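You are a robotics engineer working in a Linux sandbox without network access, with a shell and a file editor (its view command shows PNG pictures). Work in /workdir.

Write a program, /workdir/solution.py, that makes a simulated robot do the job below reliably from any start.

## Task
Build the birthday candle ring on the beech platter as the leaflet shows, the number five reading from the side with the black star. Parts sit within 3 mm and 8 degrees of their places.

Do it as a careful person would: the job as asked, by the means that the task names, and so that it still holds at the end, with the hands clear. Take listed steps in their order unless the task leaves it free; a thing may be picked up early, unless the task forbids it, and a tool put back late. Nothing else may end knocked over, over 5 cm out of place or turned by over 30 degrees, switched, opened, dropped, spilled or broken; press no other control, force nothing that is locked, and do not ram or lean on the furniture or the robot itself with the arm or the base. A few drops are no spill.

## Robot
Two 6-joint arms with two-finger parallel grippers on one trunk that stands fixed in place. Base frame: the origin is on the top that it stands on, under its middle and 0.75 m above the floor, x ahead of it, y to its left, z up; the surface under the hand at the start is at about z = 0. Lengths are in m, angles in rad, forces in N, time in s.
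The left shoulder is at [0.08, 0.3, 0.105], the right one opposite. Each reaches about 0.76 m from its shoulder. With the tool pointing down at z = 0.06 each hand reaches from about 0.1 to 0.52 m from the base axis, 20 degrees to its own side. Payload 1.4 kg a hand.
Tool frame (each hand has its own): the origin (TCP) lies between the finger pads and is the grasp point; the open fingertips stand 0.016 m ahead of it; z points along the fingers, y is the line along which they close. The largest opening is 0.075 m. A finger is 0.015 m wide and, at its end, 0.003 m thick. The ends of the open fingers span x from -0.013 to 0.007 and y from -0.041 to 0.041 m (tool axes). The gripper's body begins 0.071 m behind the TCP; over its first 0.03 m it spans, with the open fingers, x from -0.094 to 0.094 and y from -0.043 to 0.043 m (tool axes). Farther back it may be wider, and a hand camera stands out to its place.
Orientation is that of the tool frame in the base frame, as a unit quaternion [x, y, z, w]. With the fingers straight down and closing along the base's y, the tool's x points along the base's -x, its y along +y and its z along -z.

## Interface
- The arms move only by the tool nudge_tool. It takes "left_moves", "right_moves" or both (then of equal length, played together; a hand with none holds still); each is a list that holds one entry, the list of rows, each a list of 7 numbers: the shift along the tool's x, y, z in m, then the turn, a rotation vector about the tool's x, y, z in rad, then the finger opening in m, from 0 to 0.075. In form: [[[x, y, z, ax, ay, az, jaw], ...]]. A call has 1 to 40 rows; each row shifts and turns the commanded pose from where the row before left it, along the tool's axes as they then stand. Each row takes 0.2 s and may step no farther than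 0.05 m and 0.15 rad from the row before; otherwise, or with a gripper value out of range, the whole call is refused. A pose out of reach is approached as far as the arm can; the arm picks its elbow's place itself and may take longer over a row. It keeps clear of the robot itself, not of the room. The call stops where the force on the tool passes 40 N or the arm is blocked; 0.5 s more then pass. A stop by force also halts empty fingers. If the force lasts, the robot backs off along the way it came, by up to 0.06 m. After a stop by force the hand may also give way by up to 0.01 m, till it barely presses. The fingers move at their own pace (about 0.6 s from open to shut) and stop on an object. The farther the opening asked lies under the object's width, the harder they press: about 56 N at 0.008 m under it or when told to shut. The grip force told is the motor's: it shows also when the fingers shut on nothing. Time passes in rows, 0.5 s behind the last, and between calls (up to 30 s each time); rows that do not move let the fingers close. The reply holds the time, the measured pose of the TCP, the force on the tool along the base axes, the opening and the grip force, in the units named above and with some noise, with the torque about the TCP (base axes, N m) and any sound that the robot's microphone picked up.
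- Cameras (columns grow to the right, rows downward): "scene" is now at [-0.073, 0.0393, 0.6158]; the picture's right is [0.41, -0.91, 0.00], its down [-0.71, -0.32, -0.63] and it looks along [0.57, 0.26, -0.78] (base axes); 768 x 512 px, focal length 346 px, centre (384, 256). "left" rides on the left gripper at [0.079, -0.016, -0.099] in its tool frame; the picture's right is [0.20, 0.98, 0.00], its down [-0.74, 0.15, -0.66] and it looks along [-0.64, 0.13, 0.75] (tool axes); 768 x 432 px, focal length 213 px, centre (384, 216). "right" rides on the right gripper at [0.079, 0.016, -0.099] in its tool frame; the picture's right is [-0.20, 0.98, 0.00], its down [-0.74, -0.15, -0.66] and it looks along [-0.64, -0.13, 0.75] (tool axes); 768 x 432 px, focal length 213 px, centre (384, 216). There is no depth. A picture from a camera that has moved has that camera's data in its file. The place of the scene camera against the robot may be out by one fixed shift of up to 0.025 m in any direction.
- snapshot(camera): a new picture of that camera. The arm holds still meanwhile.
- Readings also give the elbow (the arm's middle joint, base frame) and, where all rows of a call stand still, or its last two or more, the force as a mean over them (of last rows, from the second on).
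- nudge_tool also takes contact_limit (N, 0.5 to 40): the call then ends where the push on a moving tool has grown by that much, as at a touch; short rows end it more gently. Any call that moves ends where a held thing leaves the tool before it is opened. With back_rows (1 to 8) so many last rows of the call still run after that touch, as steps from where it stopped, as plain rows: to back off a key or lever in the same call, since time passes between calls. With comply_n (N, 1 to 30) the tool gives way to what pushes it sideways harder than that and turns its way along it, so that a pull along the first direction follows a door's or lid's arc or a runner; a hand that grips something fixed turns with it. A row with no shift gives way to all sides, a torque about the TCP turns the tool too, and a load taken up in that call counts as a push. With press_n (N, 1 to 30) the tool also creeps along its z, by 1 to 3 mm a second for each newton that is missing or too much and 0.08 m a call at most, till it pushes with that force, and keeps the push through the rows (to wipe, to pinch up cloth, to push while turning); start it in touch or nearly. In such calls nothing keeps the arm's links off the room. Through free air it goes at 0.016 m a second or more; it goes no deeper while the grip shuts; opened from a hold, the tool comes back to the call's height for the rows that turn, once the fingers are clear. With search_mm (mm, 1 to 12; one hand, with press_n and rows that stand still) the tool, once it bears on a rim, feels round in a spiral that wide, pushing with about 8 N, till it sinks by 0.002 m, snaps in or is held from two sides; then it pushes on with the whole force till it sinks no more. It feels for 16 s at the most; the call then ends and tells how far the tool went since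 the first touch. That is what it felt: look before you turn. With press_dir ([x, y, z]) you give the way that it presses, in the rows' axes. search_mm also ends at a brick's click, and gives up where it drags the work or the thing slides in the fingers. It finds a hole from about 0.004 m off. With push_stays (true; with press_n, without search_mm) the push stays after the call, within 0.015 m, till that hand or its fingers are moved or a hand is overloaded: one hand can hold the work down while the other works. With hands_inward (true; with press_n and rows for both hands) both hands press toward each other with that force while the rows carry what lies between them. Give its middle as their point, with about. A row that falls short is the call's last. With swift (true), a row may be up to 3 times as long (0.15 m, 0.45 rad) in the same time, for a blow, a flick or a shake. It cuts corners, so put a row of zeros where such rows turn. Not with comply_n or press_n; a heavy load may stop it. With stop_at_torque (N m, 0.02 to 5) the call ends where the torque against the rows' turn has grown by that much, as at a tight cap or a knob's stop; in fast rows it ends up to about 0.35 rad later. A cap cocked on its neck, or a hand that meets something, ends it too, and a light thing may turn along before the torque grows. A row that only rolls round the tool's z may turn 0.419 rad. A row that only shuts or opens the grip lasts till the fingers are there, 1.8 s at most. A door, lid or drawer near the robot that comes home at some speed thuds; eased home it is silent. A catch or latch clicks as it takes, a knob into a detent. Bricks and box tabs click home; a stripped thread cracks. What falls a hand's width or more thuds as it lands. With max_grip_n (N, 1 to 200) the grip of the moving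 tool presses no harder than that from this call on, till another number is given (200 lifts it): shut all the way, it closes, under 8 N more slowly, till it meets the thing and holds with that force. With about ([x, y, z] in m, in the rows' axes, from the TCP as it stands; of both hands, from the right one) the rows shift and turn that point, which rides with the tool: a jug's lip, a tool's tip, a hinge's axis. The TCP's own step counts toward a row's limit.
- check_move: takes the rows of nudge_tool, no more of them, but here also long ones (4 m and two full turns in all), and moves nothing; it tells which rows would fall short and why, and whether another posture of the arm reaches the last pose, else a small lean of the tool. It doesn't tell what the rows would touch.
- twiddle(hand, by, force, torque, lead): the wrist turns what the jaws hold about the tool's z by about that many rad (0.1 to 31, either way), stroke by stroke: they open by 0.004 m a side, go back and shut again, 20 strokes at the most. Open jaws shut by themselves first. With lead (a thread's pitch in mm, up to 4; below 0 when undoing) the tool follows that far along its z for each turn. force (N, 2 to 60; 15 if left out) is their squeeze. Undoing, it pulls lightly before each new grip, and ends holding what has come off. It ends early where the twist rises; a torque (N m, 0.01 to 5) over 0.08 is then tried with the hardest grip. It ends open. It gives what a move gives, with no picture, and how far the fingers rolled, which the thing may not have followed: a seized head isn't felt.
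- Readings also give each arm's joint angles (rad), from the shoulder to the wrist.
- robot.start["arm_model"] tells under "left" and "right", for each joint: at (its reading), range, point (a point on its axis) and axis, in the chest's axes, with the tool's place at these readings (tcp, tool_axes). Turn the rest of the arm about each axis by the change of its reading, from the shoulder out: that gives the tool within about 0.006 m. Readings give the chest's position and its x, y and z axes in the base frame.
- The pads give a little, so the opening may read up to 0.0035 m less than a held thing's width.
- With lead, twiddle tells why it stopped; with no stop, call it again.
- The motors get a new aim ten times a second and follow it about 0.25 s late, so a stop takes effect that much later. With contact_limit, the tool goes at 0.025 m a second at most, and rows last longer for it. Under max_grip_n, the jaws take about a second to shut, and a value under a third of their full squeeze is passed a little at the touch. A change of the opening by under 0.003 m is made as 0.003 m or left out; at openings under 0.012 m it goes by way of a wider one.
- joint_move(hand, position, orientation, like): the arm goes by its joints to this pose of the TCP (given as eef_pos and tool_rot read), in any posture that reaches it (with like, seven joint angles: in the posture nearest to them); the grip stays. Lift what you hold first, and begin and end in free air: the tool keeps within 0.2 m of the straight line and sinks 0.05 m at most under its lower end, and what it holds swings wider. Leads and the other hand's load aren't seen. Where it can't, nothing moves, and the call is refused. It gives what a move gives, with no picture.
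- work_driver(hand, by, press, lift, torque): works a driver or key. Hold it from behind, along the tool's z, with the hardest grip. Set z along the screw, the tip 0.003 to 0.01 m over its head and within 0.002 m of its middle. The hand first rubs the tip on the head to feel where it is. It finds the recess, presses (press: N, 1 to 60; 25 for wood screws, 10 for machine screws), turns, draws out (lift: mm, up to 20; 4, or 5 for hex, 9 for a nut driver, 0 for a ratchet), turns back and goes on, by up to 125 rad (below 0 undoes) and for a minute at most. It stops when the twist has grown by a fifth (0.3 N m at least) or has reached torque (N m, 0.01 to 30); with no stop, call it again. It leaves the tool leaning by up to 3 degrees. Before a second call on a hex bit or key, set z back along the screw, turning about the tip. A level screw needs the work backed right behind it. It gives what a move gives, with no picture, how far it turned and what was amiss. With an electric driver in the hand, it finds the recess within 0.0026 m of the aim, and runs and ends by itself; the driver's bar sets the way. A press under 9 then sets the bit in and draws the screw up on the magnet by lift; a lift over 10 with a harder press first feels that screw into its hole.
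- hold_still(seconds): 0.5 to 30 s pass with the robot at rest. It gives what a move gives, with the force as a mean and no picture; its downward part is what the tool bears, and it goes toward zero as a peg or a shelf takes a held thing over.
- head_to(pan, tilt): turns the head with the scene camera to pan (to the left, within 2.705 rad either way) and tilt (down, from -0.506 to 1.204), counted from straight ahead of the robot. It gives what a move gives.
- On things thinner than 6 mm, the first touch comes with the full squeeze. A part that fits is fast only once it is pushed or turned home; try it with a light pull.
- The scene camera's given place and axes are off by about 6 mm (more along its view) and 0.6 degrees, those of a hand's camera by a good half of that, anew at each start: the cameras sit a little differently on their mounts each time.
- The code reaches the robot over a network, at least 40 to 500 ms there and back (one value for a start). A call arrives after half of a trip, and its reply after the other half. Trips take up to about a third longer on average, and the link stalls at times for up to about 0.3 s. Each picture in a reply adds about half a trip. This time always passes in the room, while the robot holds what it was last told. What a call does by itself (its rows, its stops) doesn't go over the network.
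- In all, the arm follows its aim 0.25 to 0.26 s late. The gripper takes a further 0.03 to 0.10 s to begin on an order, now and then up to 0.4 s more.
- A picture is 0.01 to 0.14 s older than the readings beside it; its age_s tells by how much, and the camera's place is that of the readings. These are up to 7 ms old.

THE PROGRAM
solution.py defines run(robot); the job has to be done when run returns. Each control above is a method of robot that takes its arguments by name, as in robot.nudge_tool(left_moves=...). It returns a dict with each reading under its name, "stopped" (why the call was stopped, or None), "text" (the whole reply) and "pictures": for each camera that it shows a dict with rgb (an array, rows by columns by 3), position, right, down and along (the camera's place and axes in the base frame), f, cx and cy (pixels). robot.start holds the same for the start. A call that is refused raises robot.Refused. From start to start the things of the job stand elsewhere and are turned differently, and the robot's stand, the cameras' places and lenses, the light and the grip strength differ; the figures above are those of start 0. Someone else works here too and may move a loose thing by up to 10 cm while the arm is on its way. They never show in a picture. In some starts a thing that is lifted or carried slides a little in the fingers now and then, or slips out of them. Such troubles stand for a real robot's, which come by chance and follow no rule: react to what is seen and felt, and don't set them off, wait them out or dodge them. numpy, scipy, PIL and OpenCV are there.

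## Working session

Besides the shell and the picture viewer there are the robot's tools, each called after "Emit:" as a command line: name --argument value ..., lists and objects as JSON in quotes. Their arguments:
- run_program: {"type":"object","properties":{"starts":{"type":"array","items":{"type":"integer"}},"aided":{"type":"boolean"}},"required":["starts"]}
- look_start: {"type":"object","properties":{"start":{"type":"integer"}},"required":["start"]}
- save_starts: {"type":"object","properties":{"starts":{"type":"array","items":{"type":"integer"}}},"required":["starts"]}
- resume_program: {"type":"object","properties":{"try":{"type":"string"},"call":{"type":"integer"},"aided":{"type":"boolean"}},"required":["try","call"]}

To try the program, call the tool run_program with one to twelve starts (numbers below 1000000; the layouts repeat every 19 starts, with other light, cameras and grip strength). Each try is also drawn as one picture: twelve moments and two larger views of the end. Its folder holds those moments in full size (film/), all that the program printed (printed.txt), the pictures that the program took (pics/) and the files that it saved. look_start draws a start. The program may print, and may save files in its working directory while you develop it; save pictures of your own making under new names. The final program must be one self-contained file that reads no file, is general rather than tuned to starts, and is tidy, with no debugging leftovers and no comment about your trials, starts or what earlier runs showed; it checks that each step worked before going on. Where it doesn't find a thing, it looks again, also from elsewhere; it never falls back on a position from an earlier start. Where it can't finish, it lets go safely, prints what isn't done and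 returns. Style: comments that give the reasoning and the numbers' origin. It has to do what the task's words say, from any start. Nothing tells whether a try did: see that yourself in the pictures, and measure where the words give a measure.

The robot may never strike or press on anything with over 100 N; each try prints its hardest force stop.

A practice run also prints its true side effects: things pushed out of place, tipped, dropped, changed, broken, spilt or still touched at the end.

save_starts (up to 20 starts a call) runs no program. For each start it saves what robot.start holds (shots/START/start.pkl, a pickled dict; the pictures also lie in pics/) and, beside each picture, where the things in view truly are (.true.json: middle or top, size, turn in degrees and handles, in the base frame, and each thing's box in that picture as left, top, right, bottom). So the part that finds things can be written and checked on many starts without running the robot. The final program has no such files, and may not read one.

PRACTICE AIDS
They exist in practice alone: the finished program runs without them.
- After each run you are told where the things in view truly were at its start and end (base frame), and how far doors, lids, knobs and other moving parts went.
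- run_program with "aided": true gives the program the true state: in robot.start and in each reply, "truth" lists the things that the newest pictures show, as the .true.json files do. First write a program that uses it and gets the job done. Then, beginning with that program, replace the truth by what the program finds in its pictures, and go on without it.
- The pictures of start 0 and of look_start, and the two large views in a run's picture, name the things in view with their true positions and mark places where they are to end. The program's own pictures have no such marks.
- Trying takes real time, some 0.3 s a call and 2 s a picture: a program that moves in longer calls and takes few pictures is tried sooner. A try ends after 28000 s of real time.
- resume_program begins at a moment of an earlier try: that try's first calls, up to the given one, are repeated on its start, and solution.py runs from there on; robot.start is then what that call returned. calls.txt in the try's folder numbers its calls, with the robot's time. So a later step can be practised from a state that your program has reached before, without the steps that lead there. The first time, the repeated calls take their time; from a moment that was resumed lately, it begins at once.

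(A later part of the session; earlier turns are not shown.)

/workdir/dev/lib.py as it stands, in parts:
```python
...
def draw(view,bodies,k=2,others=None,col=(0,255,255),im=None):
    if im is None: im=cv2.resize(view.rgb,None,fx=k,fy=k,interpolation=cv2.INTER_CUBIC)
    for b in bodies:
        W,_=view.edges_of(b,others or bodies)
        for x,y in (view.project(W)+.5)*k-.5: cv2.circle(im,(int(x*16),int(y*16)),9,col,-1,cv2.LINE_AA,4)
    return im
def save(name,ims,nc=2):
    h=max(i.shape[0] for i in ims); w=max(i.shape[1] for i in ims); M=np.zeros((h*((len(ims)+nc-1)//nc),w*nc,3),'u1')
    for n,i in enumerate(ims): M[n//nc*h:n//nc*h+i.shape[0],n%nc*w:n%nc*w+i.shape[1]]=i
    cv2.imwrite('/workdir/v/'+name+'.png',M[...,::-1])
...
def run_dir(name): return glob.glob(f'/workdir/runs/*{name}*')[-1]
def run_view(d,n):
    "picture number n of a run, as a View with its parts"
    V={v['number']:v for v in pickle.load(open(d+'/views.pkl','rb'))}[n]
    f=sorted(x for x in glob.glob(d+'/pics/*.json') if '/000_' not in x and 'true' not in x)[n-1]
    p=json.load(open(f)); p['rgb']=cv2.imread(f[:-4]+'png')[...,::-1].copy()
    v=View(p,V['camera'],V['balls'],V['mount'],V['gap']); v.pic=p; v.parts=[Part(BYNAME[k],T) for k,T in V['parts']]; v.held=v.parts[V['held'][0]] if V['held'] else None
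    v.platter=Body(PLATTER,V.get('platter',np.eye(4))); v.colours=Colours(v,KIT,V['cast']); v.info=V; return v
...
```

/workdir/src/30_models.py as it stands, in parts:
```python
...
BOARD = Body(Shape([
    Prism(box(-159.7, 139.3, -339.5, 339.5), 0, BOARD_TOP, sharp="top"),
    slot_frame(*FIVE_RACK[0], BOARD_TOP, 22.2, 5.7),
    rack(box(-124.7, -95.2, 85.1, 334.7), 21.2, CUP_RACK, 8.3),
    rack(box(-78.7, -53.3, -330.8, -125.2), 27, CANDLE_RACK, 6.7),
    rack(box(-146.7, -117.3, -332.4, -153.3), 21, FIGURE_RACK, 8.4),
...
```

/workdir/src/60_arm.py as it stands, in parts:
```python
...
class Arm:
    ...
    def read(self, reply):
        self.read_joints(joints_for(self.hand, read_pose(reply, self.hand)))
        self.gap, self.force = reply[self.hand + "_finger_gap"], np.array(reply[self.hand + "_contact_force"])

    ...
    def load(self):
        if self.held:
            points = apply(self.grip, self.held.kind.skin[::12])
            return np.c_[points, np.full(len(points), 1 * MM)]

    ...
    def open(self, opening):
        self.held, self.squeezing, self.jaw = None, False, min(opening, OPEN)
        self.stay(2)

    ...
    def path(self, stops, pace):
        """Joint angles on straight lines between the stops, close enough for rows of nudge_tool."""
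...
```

```bash
cd /workdir; cat src/80_handling.py src/90_run.py dev/debug.py dev/lib.py dev/build.sh dev/summ.py dev/ed.py
```

```text
# ======================================================================================
# Taking a part and putting it in. Part, hole and fingers are measured in one picture from
# close by, so that the errors of the camera's own pose drop out.
# ======================================================================================

GRIP_FORCE, WAX_GRIP_FORCE = 60, 35   # N: a hard grip keeps a tall part from pivoting; wax gets less
SEEK_FORCE, SEAT_FORCE, FIRM_FORCE = 6, 14, 27   # N: to find the hole, to seat a part, for a tight fit (up to 25 N)
HOVER = 1.5 * MM      # over the rim: so low that the way down adds little error
CARRY_HEIGHT = 0.025  # over a part's seat: clear of the deepest hole (16 mm) and of a neighbouring quarter (18 mm)


def measure(cell, part, view):
    """Fits a loose part anew. If it isn't where it was, it is struck off."""
    if part in cell.parts:
        others = [body for body in cell.bodies() if body is not part]
        trials = [Part(part.kind, part.pose) for _ in range(2)]
        fits = [refit(trial, [view], others, reaches) for trial, reaches in zip(trials, ((3, 2.5), (8, 6, 4, 3)))]
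        k = int(fits[1].support > fits[0].support + 0.1)
        if fits[k].support > 0.45 or fits[k].support > 0.25 and presence(trials[k], view, others)[1] > 0.4:
            part.pose = trials[k].pose
            return
        cell.lose(part)
    raise Trouble(f"the {part.kind.name} isn't where it was")


def in_axes(R, shift, turning):
    """trust_of for standard deviations that are given in the axes R."""
    both = np.kron(np.eye(2), R)
    return both @ trust_of(shift, turning) @ both.T


def set_grip(arm, T):
    arm.held.pose, arm.grip = T, inv(arm.tool) @ T


def fit_held(cell, arm, view, shift, pivot, reaches, standing=False):
    """Fits the held part. The flat pads centre it and square it; it can only shift between them
    (by about `shift` mm) and pivot about their closing line (by about `pivot` degrees)."""
    spot, hold = pose(arm.plan.spot), arm.plan.hold
    free = step_to(spot, arm.grip @ hold @ spot) * (1, 0, 1, 0, 1, 0)
    centre = arm.tool @ nudged(spot, free)
    pinched = Part(arm.held.kind, centre @ inv(hold @ spot))
    points, directions = view.edges_of(pinched, [body for body in cell.bodies() if body is not arm.held], 1.5)
    trust = in_axes(arm.tool[:3, :3], (shift, 0.3, shift), (0.4, pivot, 0.4))
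    trust[2, 2] += standing / (0.2 * MM) ** 2
    # Neighbouring edge points err alike, so a picture is worth about 25 of them.
    fit = Fit([(view, points, directions)], centre, centre, trust * max(len(points) / 25, 1), reaches)
    fit.pose = fit.pose @ inv(hold @ spot)
    return fit


def measure_held(cell, arm, view, standing=False):
    """One camera tells distance badly. So the grip is measured well only while the part stands at a known
    height; in the air it is merely trimmed, unless the part has clearly slid between the pads."""
    fit = fit_held(cell, arm, view, *((1, 1, (3,) + FINE) if standing else (0.2, 0.3, FINE[1:])), standing)
    slid = fit_held(cell, arm, view, 8, 20, COARSE + FINE, standing)
    if slid.support > fit.support + 0.12:
        fit = slid
    if fit.support > 0.25:
        set_grip(arm, fit.pose)


def measure_carrier(cell, place, view):
    """Fits the platter, and then the quarter or cup that the part goes into."""
    if place.on:
        if place.on.part is None:
            raise Trouble(f"the {place.on.name} isn't in its place")
        cell.track(cell.platter, [view], trust_of((1, 1, 0.02), (0.02, 0.02, 0.5)), (3,) + FINE)
        if place.on.part is not cell.platter:
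            cell.track(place.on.part, [view], trust_of((0.5, 0.5, 0.02), (0.02, 0.02, 0.3)), FINE[1:])


def take(cell, plan):
    arm, part, kind = plan.arm, plan.part, plan.part.kind
    cell.turn_to(arm)
    part.pose, arm.jaw = plan.start, plan.width + PLAY
    out = way_out(part.pose @ plan.hold, kind, part.pose)
    arm.travel(arm.joints(shifted(part.pose @ plan.hold, out)))
    measure(cell, part, cell.look(arm))
    moved, tool = step_to(plan.start, part.pose), part.pose @ plan.hold
    if cell.lost or size(moved[:3]) > 6 * MM or size(moved[3:]) > 10 * DEG or \
            tool_costs(arm, tool[None], arm.jaw, kind, part.pose, cell.obstacles(part), 0.7)[0] == np.inf:
        raise Trouble("things lie otherwise than they seemed")
    arm.settle(shifted(tool, out), 1.5 * MM)
    arm.feel(tool)
    arm.settle(tool, 0.8 * MM)
    arm.shut(WAX_GRIP_FORCE if kind is CANDLE else GRIP_FORCE)
    if not -4.5 * MM < arm.gap - plan.width < 2.5 * MM:
        arm.open(plan.width + PLAY)
        arm.slide(shifted(tool, out))
        raise Trouble(f"the fingers didn't close on the {kind.name} as they should")
    arm.held, arm.plan, arm.jaw, plan.start = part, plan, plan.width, part.pose
    set_grip(arm, plan.start)
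    view = cell.look(arm)
    set_grip(arm, plan.start)   # anew, as the picture has told better where the tool is
    measure_held(cell, arm, view, standing=True)
    if arm.slide(shifted(arm.tool, CARRY_HEIGHT * UP), 0.006):
        raise Trouble(f"the {kind.name} doesn't come up")


def best_spin(cell, arm, place):
    """The cost and pose of the held part's best way to stand in the place, with the grip as it truly is."""
    poses = place.pose @ place.kind.spins
    costs = tool_costs(arm, poses @ inv(arm.grip), arm.jaw + PLAY, place.kind, poses[0], cell.obstacles(), 0.7)
    return costs.min(), poses[costs.argmin()]


class Insertion:
    """Puts the held part in a place."""

    def __init__(self, cell, arm, place):
        self.cell, self.arm, self.place, self.part, self.spin = cell, arm, place, arm.held, None

    @property
    def home(self):
        return self.place.kind.alike(self.place.pose, self.spin)

    @property
    def height(self):
        return self.part.pose[2, 3] - self.home[2, 3]

    def tool_at(self, height, aside=np.zeros(3)):
        return shifted(self.home, height * UP + aside) @ inv(self.arm.grip)

    def feet(self):
        """The two ends of what has to go in, in the tool's frame."""
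        half = self.part.shape.high[1] / 2 * (self.part.kind.turns == 1)
        return apply(self.arm.grip, np.array([(0, half, 0), (0, -half, 0)]))

    def look(self):
        view = self.cell.look(self.arm)
        measure_held(self.cell, self.arm, view)
        measure_carrier(self.cell, self.place, view)

    def approach(self):
        """To just over the rim, by way of a stop higher up that shows whether the part has slid on the way."""
        arm = self.arm
        for _ in range(3):
            cost, self.spin = best_spin(self.cell, arm, self.place)
            if cost == np.inf:
                raise Trouble(f"the {self.part.kind.name} can't be put down as it is held")
            arm.travel(arm.joints(self.tool_at(CARRY_HEIGHT)))
            grip = arm.grip
            self.look()
            slid = step_to(grip, arm.grip)
            if size(slid[:3]) < 2 * MM and size(slid[3:]) < 3 * DEG:
                break
        arm.settle(self.tool_at(CARRY_HEIGHT), 1 * MM, self.feet())
        arm.feel(self.tool_at(self.place.depth + 2 * HOVER))

    def aim(self, aside):
        """Moves and looks in turn until the picture shows the foot over the hole, which has about 0.4 mm of play."""
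        for _ in range(4):
            self.arm.settle(self.tool_at(self.place.depth + HOVER, aside), 0.25 * MM, self.feet())
            self.look()
            if self.arm.miss(self.tool_at(self.height, aside), self.feet()) < 0.35 * MM:
                return

    def push(self):
        """Presses down, gently until the part has entered; returns whether it has gone home."""
        arm, depth, force = self.arm, self.place.depth, SEEK_FORCE
        arm.press(force, 4 + int(depth / (3 * MM)))
        if self.height > max(depth - 2.5 * MM, 2.5 * MM):   # on the rim
            view = self.cell.look(arm)
            measure_carrier(self.cell, self.place, view)
            set_grip(arm, shifted(self.part.pose, min(depth - self.height, 0) * UP))
            measure_held(self.cell, arm, view, standing=True)
            if arm.miss(self.tool_at(self.height), self.feet()) < 0.7 * MM:   # its rounded end may yet slide in
                force = SEAT_FORCE
                arm.press(force, 5)
        if self.height < max(depth - 2.5 * MM, 2.5 * MM) and depth:
            for force in (SEAT_FORCE, FIRM_FORCE):
                arm.press(force, 6)
                if self.height < 0.7 * MM:
                    break
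        arm.ease(force)
        return self.height < 2 * MM

    def run(self):
        self.approach()
        for attempt in range(12 if self.place.depth else 1):
            # If true aim doesn't do it, the aim goes round the hole in a widening spiral.
            self.aim(0.35 * MM * np.sqrt(max(attempt - 1, 0)) * turn(2, 2.4 * attempt)[:, 0])
            if self.push() or not self.place.depth:
                return release(self.cell, self.arm, self.place, self.home)
            self.arm.slide(shifted(self.arm.tool, (self.place.depth + HOVER - self.height) * UP), 0.004)
        raise Trouble(f"the {self.part.kind.name} doesn't go in")


def release(cell, arm, place, home):
    """Lets go, draws back and sees whether the part stands in the place."""
    part = arm.held
    arm.open(arm.jaw + PLAY)
    part.pose = home
    arm.slide(shifted(arm.tool, way_out(arm.tool, part.kind, home)), 0.008)
    view = cell.look(arm)
    if place not in cell.places:
        return measure(cell, part, view)
    measure_carrier(cell, place, view)
    if part in cell.parts:
        fit = fit_part(part, [view], cell.bodies(), trust_of((0.3, 0.3, 3), (1, 1, 4)), (4, 3) + FINE)
        if fit.support > 0.3 and place.takes(fit.pose):
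            part.pose = fit_part(part, [view], cell.bodies(), trust_of((0.7, 0.7, 0.1), (0.2, 0.2, 3)), FINE).pose
            place.part, part.place = part, place
            return
        cell.lose(part)
    raise Trouble(f"the {place.name} doesn't stand as it should")


def let_go(cell, arm):
    """Frees a hand after trouble: a held part goes back to where it was or to another resting place,
    and failing that is set down just where it is."""
    part = arm.held
    if part:
        places = [(0, resting_place(part.kind, arm.plan.start))] + resting_places(cell, part, cell.obstacles())
        for _, place in sorted(((cost + best_spin(cell, arm, place)[0], place) for cost, place in places), key=lambda p: p[0])[:3]:
            try:
                if arm.held:
                    arm.rise()
                    Insertion(cell, arm, place).run()
            except Trouble:
                continue
    if arm.held:
        arm.press(SEEK_FORCE, 30)
        arm.ease(SEEK_FORCE)
        cell.lose(part)
    if arm.squeezing:
        arm.open(arm.jaw + PLAY)
    arm.rise()


# ======================================================================================
# The job
# ======================================================================================

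def choose(cell, place):
    """The next move toward filling the place: of the handiest part of its kind, or of a part that is in the way."""
    loose = [part for part in cell.parts if not part.place]
    fitting = [part for part in loose if part.kind is place.kind]
    if not fitting:
        raise Trouble(f"no {place.kind.name} is to be seen")
    skin = apply(place.pose, place.kind.skin)
    blocking = [part for part in loose if part.distance(skin, 0.01).min() < 2 * MM]
    fitting = [part for part in fitting if all(other is part for other in blocking)]
    for detours in (False, True):
        plans = [plan_move(cell, part, place, cell.obstacles(part), detours) for part in fitting]
        plans = [plan for plan in plans if plan and (detours or plan.cost < 2 * REGRASP_COST + 1)]
        if plans:
            return min(plans, key=lambda plan: plan.cost)
    ends = [place.pose[:3, 3]] + [part.middle for part in fitting]
    for part in blocking or sorted((part for part in loose if part not in fitting),
                                   key=lambda part: size(ends - part.middle).min())[:3]:
        plan = plan_move(cell, part, None, cell.obstacles(part))
        if plan:
            return plan
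    raise Trouble(f"the hands can't get at the {place.kind.name}")


def fill(cell, place):
    """One attempt at one move toward filling the place."""
    try:
        if cell.lost or not any(part.kind is place.kind and not part.place for part in cell.parts):
            return cell.search()
        plan = choose(cell, place)
        take(cell, plan)
        Insertion(cell, plan.arm, plan.place).run()
    except Trouble as trouble:
        print(f"{place.name}: {trouble}")
        let_go(cell, cell.working)


def build(cell):
    attempts = {place: 0 for place in cell.places}
    cell.find_kit()
    while True:
        place = next((place for place in cell.places if not place.part), None)
        if place is None or attempts[place] == 14:
            return
        attempts[place] += 1
        fill(cell, place)


def run(robot):
    cell = Cell(robot)
    try:
        build(cell)
        cell.working.travel(PARKED[cell.working.hand])
    except (Trouble, robot.Refused) as trouble:
        print("stopped:", trouble)
    undone = [place.name for place in cell.places if not place.part]
    print("not done: " + ", ".join(undone) if undone else "the ring is built")


# ---- development only: logging ----
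import time, traceback, builtins, pickle
_L = open('log.txt', 'w'); _S = dict(n=0, pic=0, t=0, view=None)
np.set_printoptions(precision=1, suppress=True, linewidth=200)
def _log(*a): builtins.print(*a, file=_L, flush=True)
def print(*a):
    _log('!!', *a); builtins.print(_S['n'], *a)
def _st(s): return '%s %s' % (s[:3] * 1e3, s[3:] / DEG)
_call = Cell.call
def _c(self, control, **k):
    r = _call(self, control, **k); _S['n'] += 1; _S['t'] = r['time_s']
    h = 'right' if 'right_moves' in k else 'left'; a = self.arms[h == 'right']
    o = {x: v for x, v in k.items() if 'moves' not in x and x != 'press_dir'}
    _log('   c%d t%.0f %s rows%d %s tool%s%s gap%.1f F%s %s %s' % (_S['n'], r['time_s'], h[0], len(k.get(h + '_moves', [[]])[0]), o or '', a.tool[:3, 3] * 1e3,
         ' foot%s' % (a.held.pose[:3, 3] * 1e3) if a.held else '', a.gap * 1e3, a.force, (r['stopped'] or '')[:110], r.get('sound', '')))
    if 'search_mm' in k: _log('   ', r['text'].split('time_s')[0])
    return r
Cell.call = _c
_loc = locate_camera
def locate_camera(view, *a):
    f = _loc(view, *a); view.fit = f; return f
def _wl(fn):
    def g(self, *a):
        t = time.process_time(); v = fn(self, *a); _S['n'] += 1; _S['pic'] += 1; _S['view'] = v; v.number = _S['pic']
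        _log('  look c%d p%d sup%.2f n%d blur%.2f %s cpu%.1f' % (_S['n'], _S['pic'], v.fit.support, v.fit.count, v.blur, 'trim ' + _st(a[0].trim) if a else 'head', time.process_time() - t), '' if v.located else 'NOT LOCATED')
        _V.append(dict(number=v.number, call=_S['n'], camera=v.camera, balls=v.balls, mount=v.mount, gap=v.gap, located=v.located, cast=v.colours.cast,
                       parts=[(p.kind.name, p.pose) for p in self.parts], held=[self.parts.index(x.held) for x in self.arms if x.held]))
        return v
    return g
_V = []
Cell.look, Cell.look_from_head = _wl(Cell.look), _wl(Cell.look_from_head)
_fk = Cell.find_kit
def _f(self):
    _fk(self); _S['n'] += 1; _S['pic'] += 1; _log('kit', self.base[:2, 3] * 1e3, yaw_of(self.base) / DEG)
Cell.find_kit = _f
_lose = Cell.lose
def _l(self, part):
    _log('LOSE', part.kind.name, part.middle * 1e3, part.place and part.place.name); _lose(self, part)
Cell.lose = _l
_search = Cell.search
def _s(self):
    _log('SEARCH', [k.name for k in self.missing()]); old = list(self.parts); t = time.process_time(); _search(self)
    for p in self.parts:
        if p not in old: _log('  found', p.kind.name, p.middle * 1e3, 'tilt %.0f yaw %.0f sup %.2f paint %.2f' % (tilt_of(p.pose) / DEG, yaw_of(p.pose) / DEG, p.fit.support, p.paint), p.place and p.place.name)
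    _log('  still missing', [k.name for k in self.missing()], 'leaflet', self.leaflet.pose[:2, 3] * 1e3, 'cpu %.0f' % (time.process_time() - t))
Cell.search = _s
_fits = []
_Fit = Fit.__init__
def _fi(self, *a):
    _Fit(self, *a); _fits.append(self)
Fit.__init__ = _fi
def _wm(fn, who):
    def g(cell, x, view, *a):
        p = who(x)
        if p is None: return fn(cell, x, view, *a)
        T = p.pose; del _fits[:]
        try: return fn(cell, x, view, *a)
        finally:
            _log('  ' + fn.__name__.strip('<lambda>'), p.kind.name if isinstance(p, Part) else 'platter', _st(step_to(T, p.pose)), 'sup', ' '.join('%.2f' % f.support for f in _fits), 'n', _fits[-1].count if _fits else 0, 'at', p.pose[:3, 3] * 1e3, 'tilt %.1f' % (tilt_of(p.pose) / DEG))
            _V[-1]['parts'] = [(q.kind.name, q.pose) for q in cell.parts]; _V[-1]['platter'] = cell.platter.pose
    return g
measure = _wm(measure, lambda p: p)
_mh = _wm(lambda c, a, v, s: _mh0(c, a, v, s), lambda a: a.held); _mh0 = measure_held
def measure_held(cell, arm, view, standing=False):
    _L.write('  STAND' if standing else '  air'); _mh(cell, arm, view, standing)
measure_carrier = _wm(measure_carrier, lambda pl: pl.on and pl.on.part)
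_take, _put, _release, _push = take, Insertion.run, release, Insertion.push
def take(cell, plan):
    T = plan.start @ plan.hold
    _log('TAKE', plan.part.kind.name, plan.part.middle * 1e3, '->', plan.place.name, plan.arm.hand, 'cost %.1f tooltilt %.0f' % (plan.cost, 180 - tilt_of(T) / DEG), 'spot', plan.spot * 1e3, 'grip', apply(plan.hold, plan.spot) * 1e3, 'cpu %.0f' % time.process_time())
    _take(cell, plan)
def _p(self):
    place = self.place; _log('PUT', place.name, place.pose[:3, 3] * 1e3, 'rim %.1f' % ((place.pose[2, 3] + place.depth) * 1e3)); _put(self)
Insertion.run = _p
def _off(self):
    s = step_to(self.home, self.part.pose); R = self.arm.tool[:3, :3]; y = R[:, 1]; x = np.cross(y, UP)
    return 'off(tool x,y) %.2f %.2f h %.1f rot %s' % (s[:3] @ x * 1e3, s[:3] @ y * 1e3, self.height * 1e3, s[3:] / DEG)
def _pu(self):
    _log('  PUSH', _off(self)); ok = _push(self); _log('  PUSHED', ok, _off(self)); return ok
Insertion.push = _pu
def release(cell, arm, place, home):
    p = arm.held; _log('RELEASE held-home', _st(step_to(home, p.pose)))
    try: _release(cell, arm, place, home)
    finally: _log('  released', place.name, [('%.2f' % f.support, _st(step_to(home, f.pose))) for f in _fits[-2:] if f.pose is not None])
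_run = run
def run(robot):
    try: _run(robot)
    except Exception: _log(traceback.format_exc()); builtins.print(traceback.format_exc()[-600:])
    pickle.dump(_V, open('views.pkl', 'wb')); builtins.print('calls', _S['n'], 'pics', _S['pic'], 'time', _S['t'], 'cpu %.0f' % time.process_time())
# loads the program's parts for offline work
import glob,pickle,json,sys,os,time
for _f in sorted(glob.glob('/workdir/src/[1-8]*.py')): exec(compile(open(_f).read(),_f,'exec'))
np.set_printoptions(precision=2,suppress=True,linewidth=170)
def draw(view,bodies,k=2,others=None,col=(0,255,255),im=None):
    if im is None: im=cv2.resize(view.rgb,None,fx=k,fy=k,interpolation=cv2.INTER_CUBIC)
    for b in bodies:
        W,_=view.edges_of(b,others or bodies)
        for x,y in (view.project(W)+.5)*k-.5: cv2.circle(im,(int(x*16),int(y*16)),9,col,-1,cv2.LINE_AA,4)
    return im
def save(name,ims,nc=2):
    h=max(i.shape[0] for i in ims); w=max(i.shape[1] for i in ims); M=np.zeros((h*((len(ims)+nc-1)//nc),w*nc,3),'u1')
    for n,i in enumerate(ims): M[n//nc*h:n//nc*h+i.shape[0],n%nc*w:n%nc*w+i.shape[1]]=i
    cv2.imwrite('/workdir/v/'+name+'.png',M[...,::-1])
def truth_K(things):
    p=[t for t in things if t['name']=='beech platter'][0]; return level(*p['centre'][:2],0,(p['yaw']+90)*DEG)
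def load_survey(start):
    D=pickle.load(open(glob.glob(f'/workdir/runs/0[01]*_start{start}/survey.pkl')[0],'rb')); vs=[]
    for d in D['views']:
        v=View(dict(rgb=d['rgb'],f=d['f'],cx=d['centre'][0]+.5,cy=d['centre'][1]+.5),d['camera'],d['balls'],d['mount'],d['gap']); v.located=d.get('located',True); vs.append(v)
    K=truth_K(D['truth']); things={}
    for t in D['truth']: things[(t['name'],*t['centre'])]=t
    return vs,K,list(things.values()),D['state']
def load_pics(d):
    out=[]
    for f in sorted(glob.glob(d+'/pics/*.json')):
        if f.endswith('true.json') or '/000_' in f: continue
        p=json.load(open(f)); p['rgb']=cv2.imread(f[:-4]+'png')[...,::-1].copy(); p['name']=f[:-5].split('_')[-1]; out.append(p)
    return out
class Replay:
    def __init__(s,st):
        s.dir=glob.glob(f'/workdir/runs/0[01]*_start{st}')[0]; s.pics=load_pics(s.dir); s.k=0; s.start={}
        for h in HANDS:
            T=tool_pose(h,PARKED[h]); s.start.update({h+'_eef_pos':T[:3,3],h+'_tool_rot':Rotation.from_matrix(T[:3,:3]).as_quat(),h+'_finger_gap':.075,h+'_contact_force':[0,0,0],'stopped':None})
    def nudge_tool(s,**k): return s.start
    def snapshot(s,camera): s.k+=1; return dict(pictures={camera:s.pics[s.k-1]})
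def load_views(st):
    D=pickle.load(open(f'/workdir/cache/views_{st}.pkl','rb')); vs=[]
    for d in D['views']:
        v=View(dict(rgb=d['rgb'],f=d['f'],cx=d['centre'][0]+.5,cy=d['centre'][1]+.5),d['camera'],d['balls'],d['mount'],d['gap']); v.located=d.get('located',True); vs.append(v)
    return vs,D['things'],D['K']
KN={'red ring quarter':RED,'yellow ring quarter':YELLOW,'blue ring quarter':BLUE,'green ring quarter':GREEN,'number five':FIVE,'heart figure':HEART,'tree figure':TREE,'flower figure':FLOWER,'candle cup':CUP,'birthday candle':CANDLE}
def crops(vs,point,bodies=(),n=4,r=.06,px=380):
    out=[]
    for v in sorted([v for v in vs if v.shows(point[None])[0]],key=lambda v:-sharpness(v,point))[:n]:
        w=int(r*v.f/size(point-v.eye)); c=v.project(point); k=px/2/w
        M=np.array([[k,0,px/2-k*c[0]],[0,k,px/2-k*c[1]]]); 
        if v.mount is not None: M=np.array([[-k,0,px/2+k*c[0]],[0,-k,px/2+k*c[1]]])
        im=cv2.warpAffine(v.rgb,M,(px,px),flags=cv2.INTER_CUBIC)
        for b in bodies:
            for x,y in v.project(v.edges_of(b,bodies,1.5)[0])@M[:,:2].T+M[:,2]: cv2.circle(im,(int(x*16),int(y*16)),10,(0,255,255),-1,cv2.LINE_AA,4)
        out.append(im)
    return out+[np.zeros((px,px,3),'u1')]*(n-len(out))
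def sub(f,a,b):
    s=open(f).read(); assert a in s,(f,a); open(f,'w').write(s.replace(a,b))
BYNAME={k.name:k for k in KN.values()}
def run_dir(name): return glob.glob(f'/workdir/runs/*{name}*')[-1]
def run_view(d,n):
    "picture number n of a run, as a View with its parts"
    V={v['number']:v for v in pickle.load(open(d+'/views.pkl','rb'))}[n]
    f=sorted(x for x in glob.glob(d+'/pics/*.json') if '/000_' not in x and 'true' not in x)[n-1]
    p=json.load(open(f)); p['rgb']=cv2.imread(f[:-4]+'png')[...,::-1].copy()
    v=View(p,V['camera'],V['balls'],V['mount'],V['gap']); v.pic=p; v.parts=[Part(BYNAME[k],T) for k,T in V['parts']]; v.held=v.parts[V['held'][0]] if V['held'] else None
    v.platter=Body(PLATTER,V.get('platter',np.eye(4))); v.colours=Colours(v,KIT,V['cast']); v.info=V; return v
def zoom(v,point,bodies=(),r=.05,px=560,others=None,col=(0,255,255)):
    w=r*v.f/size(point-v.eye); c=v.project(point); k=px/2/w; s=-1 if v.mount is not None else 1
    M=np.array([[s*k,0,px/2-s*k*c[0]],[0,s*k,px/2-s*k*c[1]]]); im=cv2.warpAffine(v.rgb,M,(px,px),flags=cv2.INTER_CUBIC)
    for b in bodies:
        for x,y in v.project(v.edges_of(b,others or bodies,1.5)[0])@M[:,:2].T+M[:,2]: cv2.circle(im,(int(x*16),int(y*16)),12,col,-1,cv2.LINE_AA,4)
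    return im
cd /workdir; if [ "$1" = clean ]; then cat src/*.py > solution.py; else cat src/*.py dev/debug.py > solution.py; fi; python3 -c "import ast;ast.parse(open('solution.py').read())"; python3 -m pyflakes solution.py 2>/dev/null; wc -l solution.py
import sys,re,glob
for name in sys.argv[1:]:
  for d in sorted(glob.glob(f'/workdir/runs/*{name}*')):
    o=[]; 
    for l in open(d+'/log.txt'):
        if l.startswith('PUT'): o.append([l.split()[1][:4]+':',''])
        elif l.startswith('SEARCH'): o.append(['S',''])
        elif l.startswith('LOSE'): o.append(['L-'+l.split()[1][:4],''])
        elif l.startswith('Traceback'): o.append(['CRASH',''])
        elif l.startswith('!!'): o.append(['[!'+l.split(':')[-1].strip()[-34:]+']',''])
        elif 'press_n' in l and o: o[-1][1]+='s' if 'search' in l else {'6':'.','14':'-','27':'+'}.get(re.search(r"press_n': (\d+)",l).group(1),'?')
    print(d.split('/')[-1],' '.join(a+b for a,b in o))
def sub(f,a,b):
    f='/workdir/src/'+f if '/' not in f else f
    s=open(f).read(); assert a in s,(f,a); open(f,'w').write(s.replace(a,b))
def between(f,a,b,new):
    f='/workdir/src/'+f if '/' not in f else f
    s=open(f).read(); i=s.index(a); j=s.index(b,i) if b else len(s); open(f,'w').write(s[:i]+new+s[j:])
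```

```bash
cd /workdir
cat > dev/z1.py <<'E'
exec(open('/workdir/dev/lib.py').read())
ims=[]
for st,n in ((58,92),(59,80),(68,77),(68,107)):
    v=run_view(run_dir(f'013_start{st}'),n)
    ims.append(draw(v,[BOARD,v.platter,*v.parts],k=1.25))
save('z',ims,2)
E
python3 dev/z1.py; grep -n "p92 " -A8 -B12 runs/013_start58/log.txt | cut -c1-220
```

```text
674-   c494 t811 l rows1  tool[ 32.4 -77.6  80.5] foot[ 32.2 -77.3  48.6] gap22.0 F[-5.5 -0.2 -1.8]  
675-  look c495 p91 sup0.54 n2332 blur1.38 trim [ 1.1 -0.2  1.1] [ 0.1 -0.3 -0.1] cpu0.5 
676-  air   cup [-0.  0. -0.] [0. 0. 0.] sup 0.74 0.77 n 112 at [ 32.9 -78.2  48.7] tilt 0.1
677-  easure_carrier yellow quarter [1.1 0.6 0. ] [-0.   0.   0.2] sup 0.31 0.17 n 347 at [ 54.8 -53.1  29.2] tilt 0.0
678-  PUSH off(tool x,y) 1.20 -1.54 h 11.5 rot [-0.1 -0.  -0. ]
679-   c496 t815 l rows7 {'press_n': 6} tool[ 32.7 -76.9  66.8] foot[ 32.5 -76.4  34.9] gap22.0 F[ 5.4 -1.6 10.3]  
680-   c497 t817 l rows6 {'press_n': 14} tool[ 32.3 -76.7  66.5] foot[ 32.1 -76.   34.6] gap22.0 F[ 0.4 -1.3 12.2]  
681-   c498 t818 l rows1  tool[ 31.7 -77.1  67.3] foot[ 31.5 -76.4  35.5] gap22.0 F[-4.8 -1.2  0.5]  
682-  PUSHED True off(tool x,y) -1.14 -1.29 h -1.8 rot [ 0.7  0.2 -0. ]
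683-RELEASE held-home [-1.7 -0.1 -1.8] [ 0.7  0.2 -0. ]
684-   c499 t819 l rows2  tool[ 32.1 -77.4  67.2] gap35.0 F[-3.7 -0.4  0.5]  
685-   c500 t821 l rows4  tool[ 33.4 -77.3  90.3] gap35.0 F[-2.7  0.1 -2.4]  
686:  look c501 p92 sup0.50 n2368 blur1.39 trim [ 1.4 -0.4  0.8] [ 0.2 -0.2 -0.2] cpu0.5 
687-  easure_carrier yellow quarter [0. 0. 0.] [ 0.  0. -0.] sup 0.24 0.24 n 325 at [ 54.8 -53.1  29.2] tilt 0.0
688-LOSE cup [ 33.2 -76.3  50.3] None
689-  released cup at -67.5 degrees [('0.24', '[20.1 22.2 -8. ] [-0.  -0.   6.6]'), ('0.21', '[-0.  -0.   0.5] [ 0.1 -0.1  3.9]')]
690-!! cup at -67.5 degrees: the cup at -67.5 degrees doesn't stand as it should
691-   c502 t824 l rows5  tool[ 33.5 -78.  122.9] gap35.0 F[-2.3  0.3 -2.8]  
692-SEARCH ['cup']
693-   c503 t828 l rows15  tool[ -91.6 -149.7  165. ] gap35.0 F[ 2.3 -0.1  2.5]  
694-  look c504 p93 sup0.61 n1838 blur1.48 trim [ 0.5 -0.5 -0.3] [ 0.5 -0.4  0.1] cpu0.5 
```

View /workdir/v/z.png

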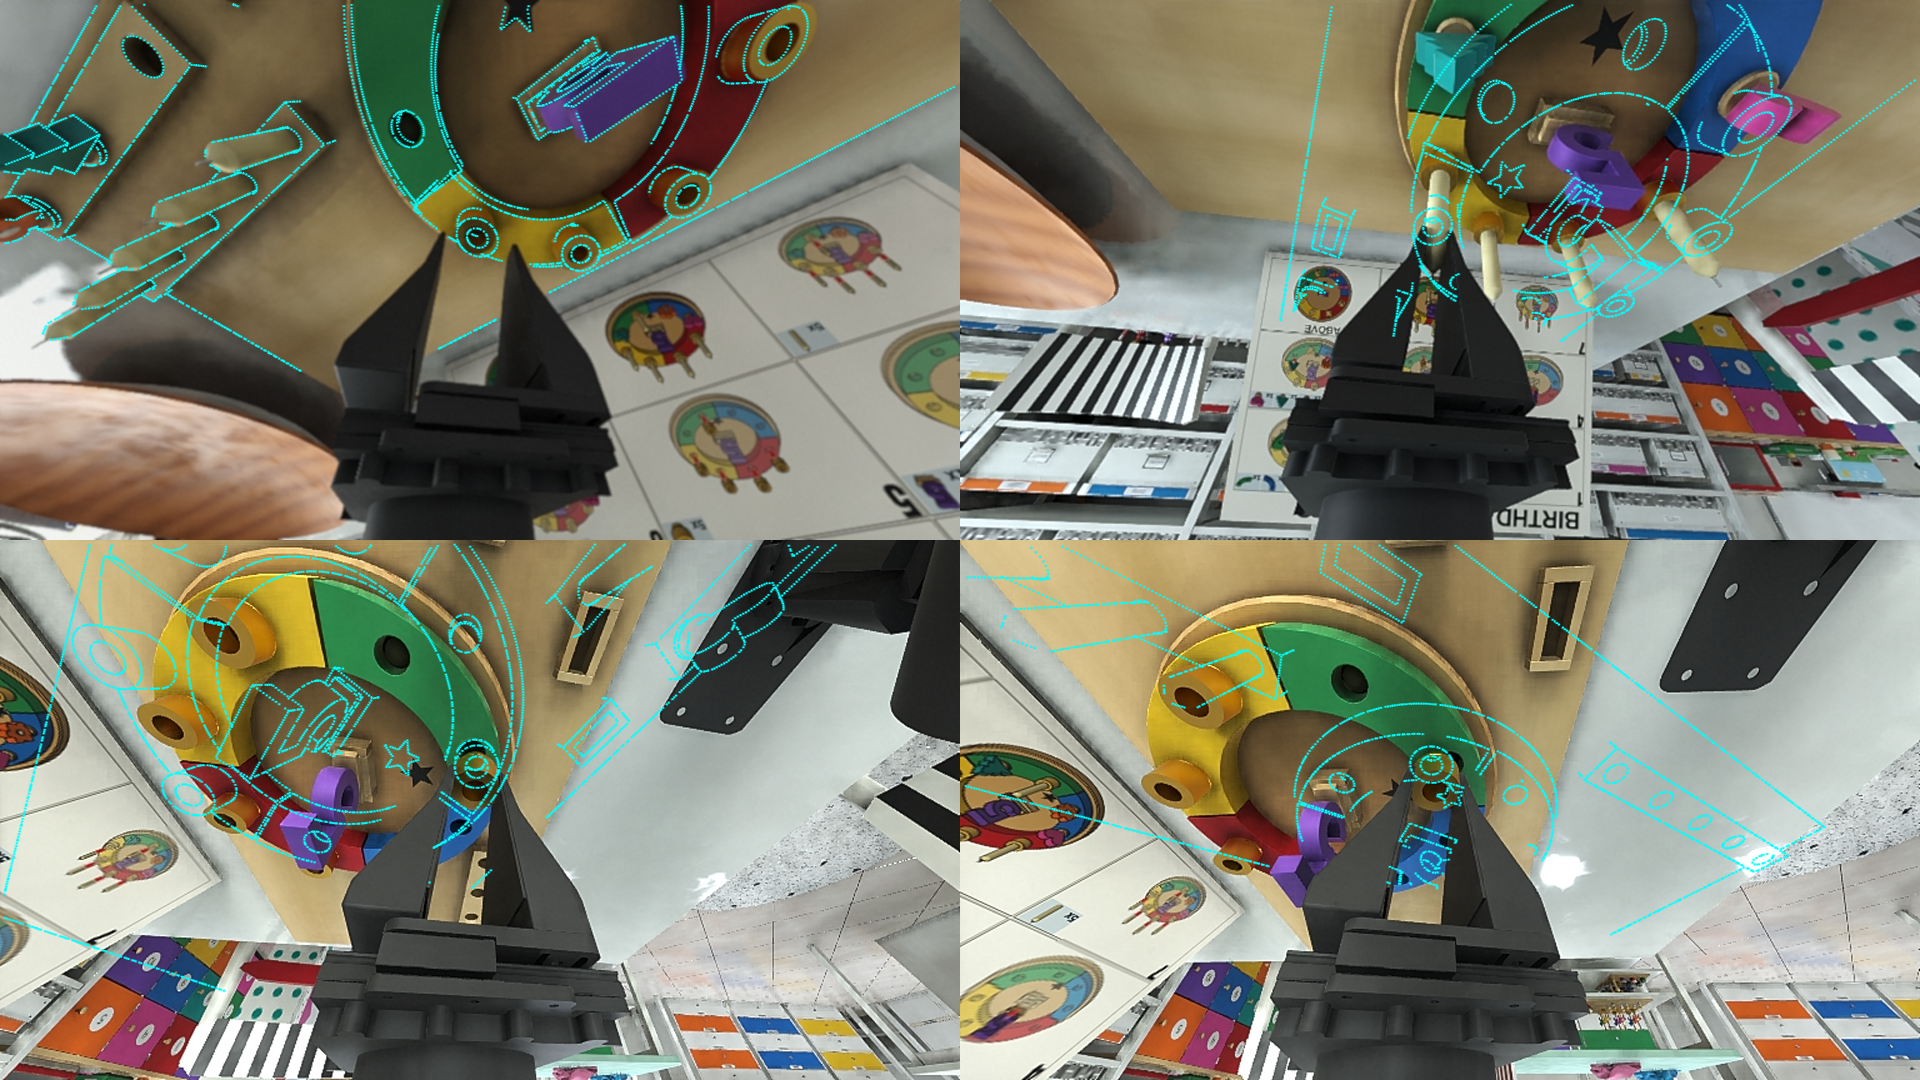

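```bash
cd /workdir; ls runs/013_start59/pics | sed -n '1,12p'; ls runs/013_start59/pics | wc -l; python3 - <<'E'
s=open('dev/lib.py').read()
s=s.replace("""f=sorted(x for x in glob.glob(d+'/pics/*.json') if '/000_' not in x and 'true' not in x)[n-1]""","""f=sorted((x for x in glob.glob(d+'/pics/*.json') if '/000_' not in x and 'true' not in x),key=lambda x:int(os.path.basename(x).split('_')[0]))[n-1]""")
s=s.replace("V={v['number']:v for v in pickle.load(open(d+'/views.pkl','rb'))}[n]","V=all_views(d)[n]")
s=s.replace("def run_view(d,n):","import functools\n@functools.lru_cache(4)\ndef all_views(d): return {v['number']:v for v in pickle.load(open(d+'/views.pkl','rb'))}\ndef run_view(d,n):")
open('dev/lib.py','w').write(s)
E
python3 dev/z1.py
```

```text
000_left.json
000_left.png
000_right.json
000_right.png
000_scene.json
000_scene.png
005_scene.json
005_scene.png
008_left.json
008_left.png
010_left.json
010_left.png
1304
```

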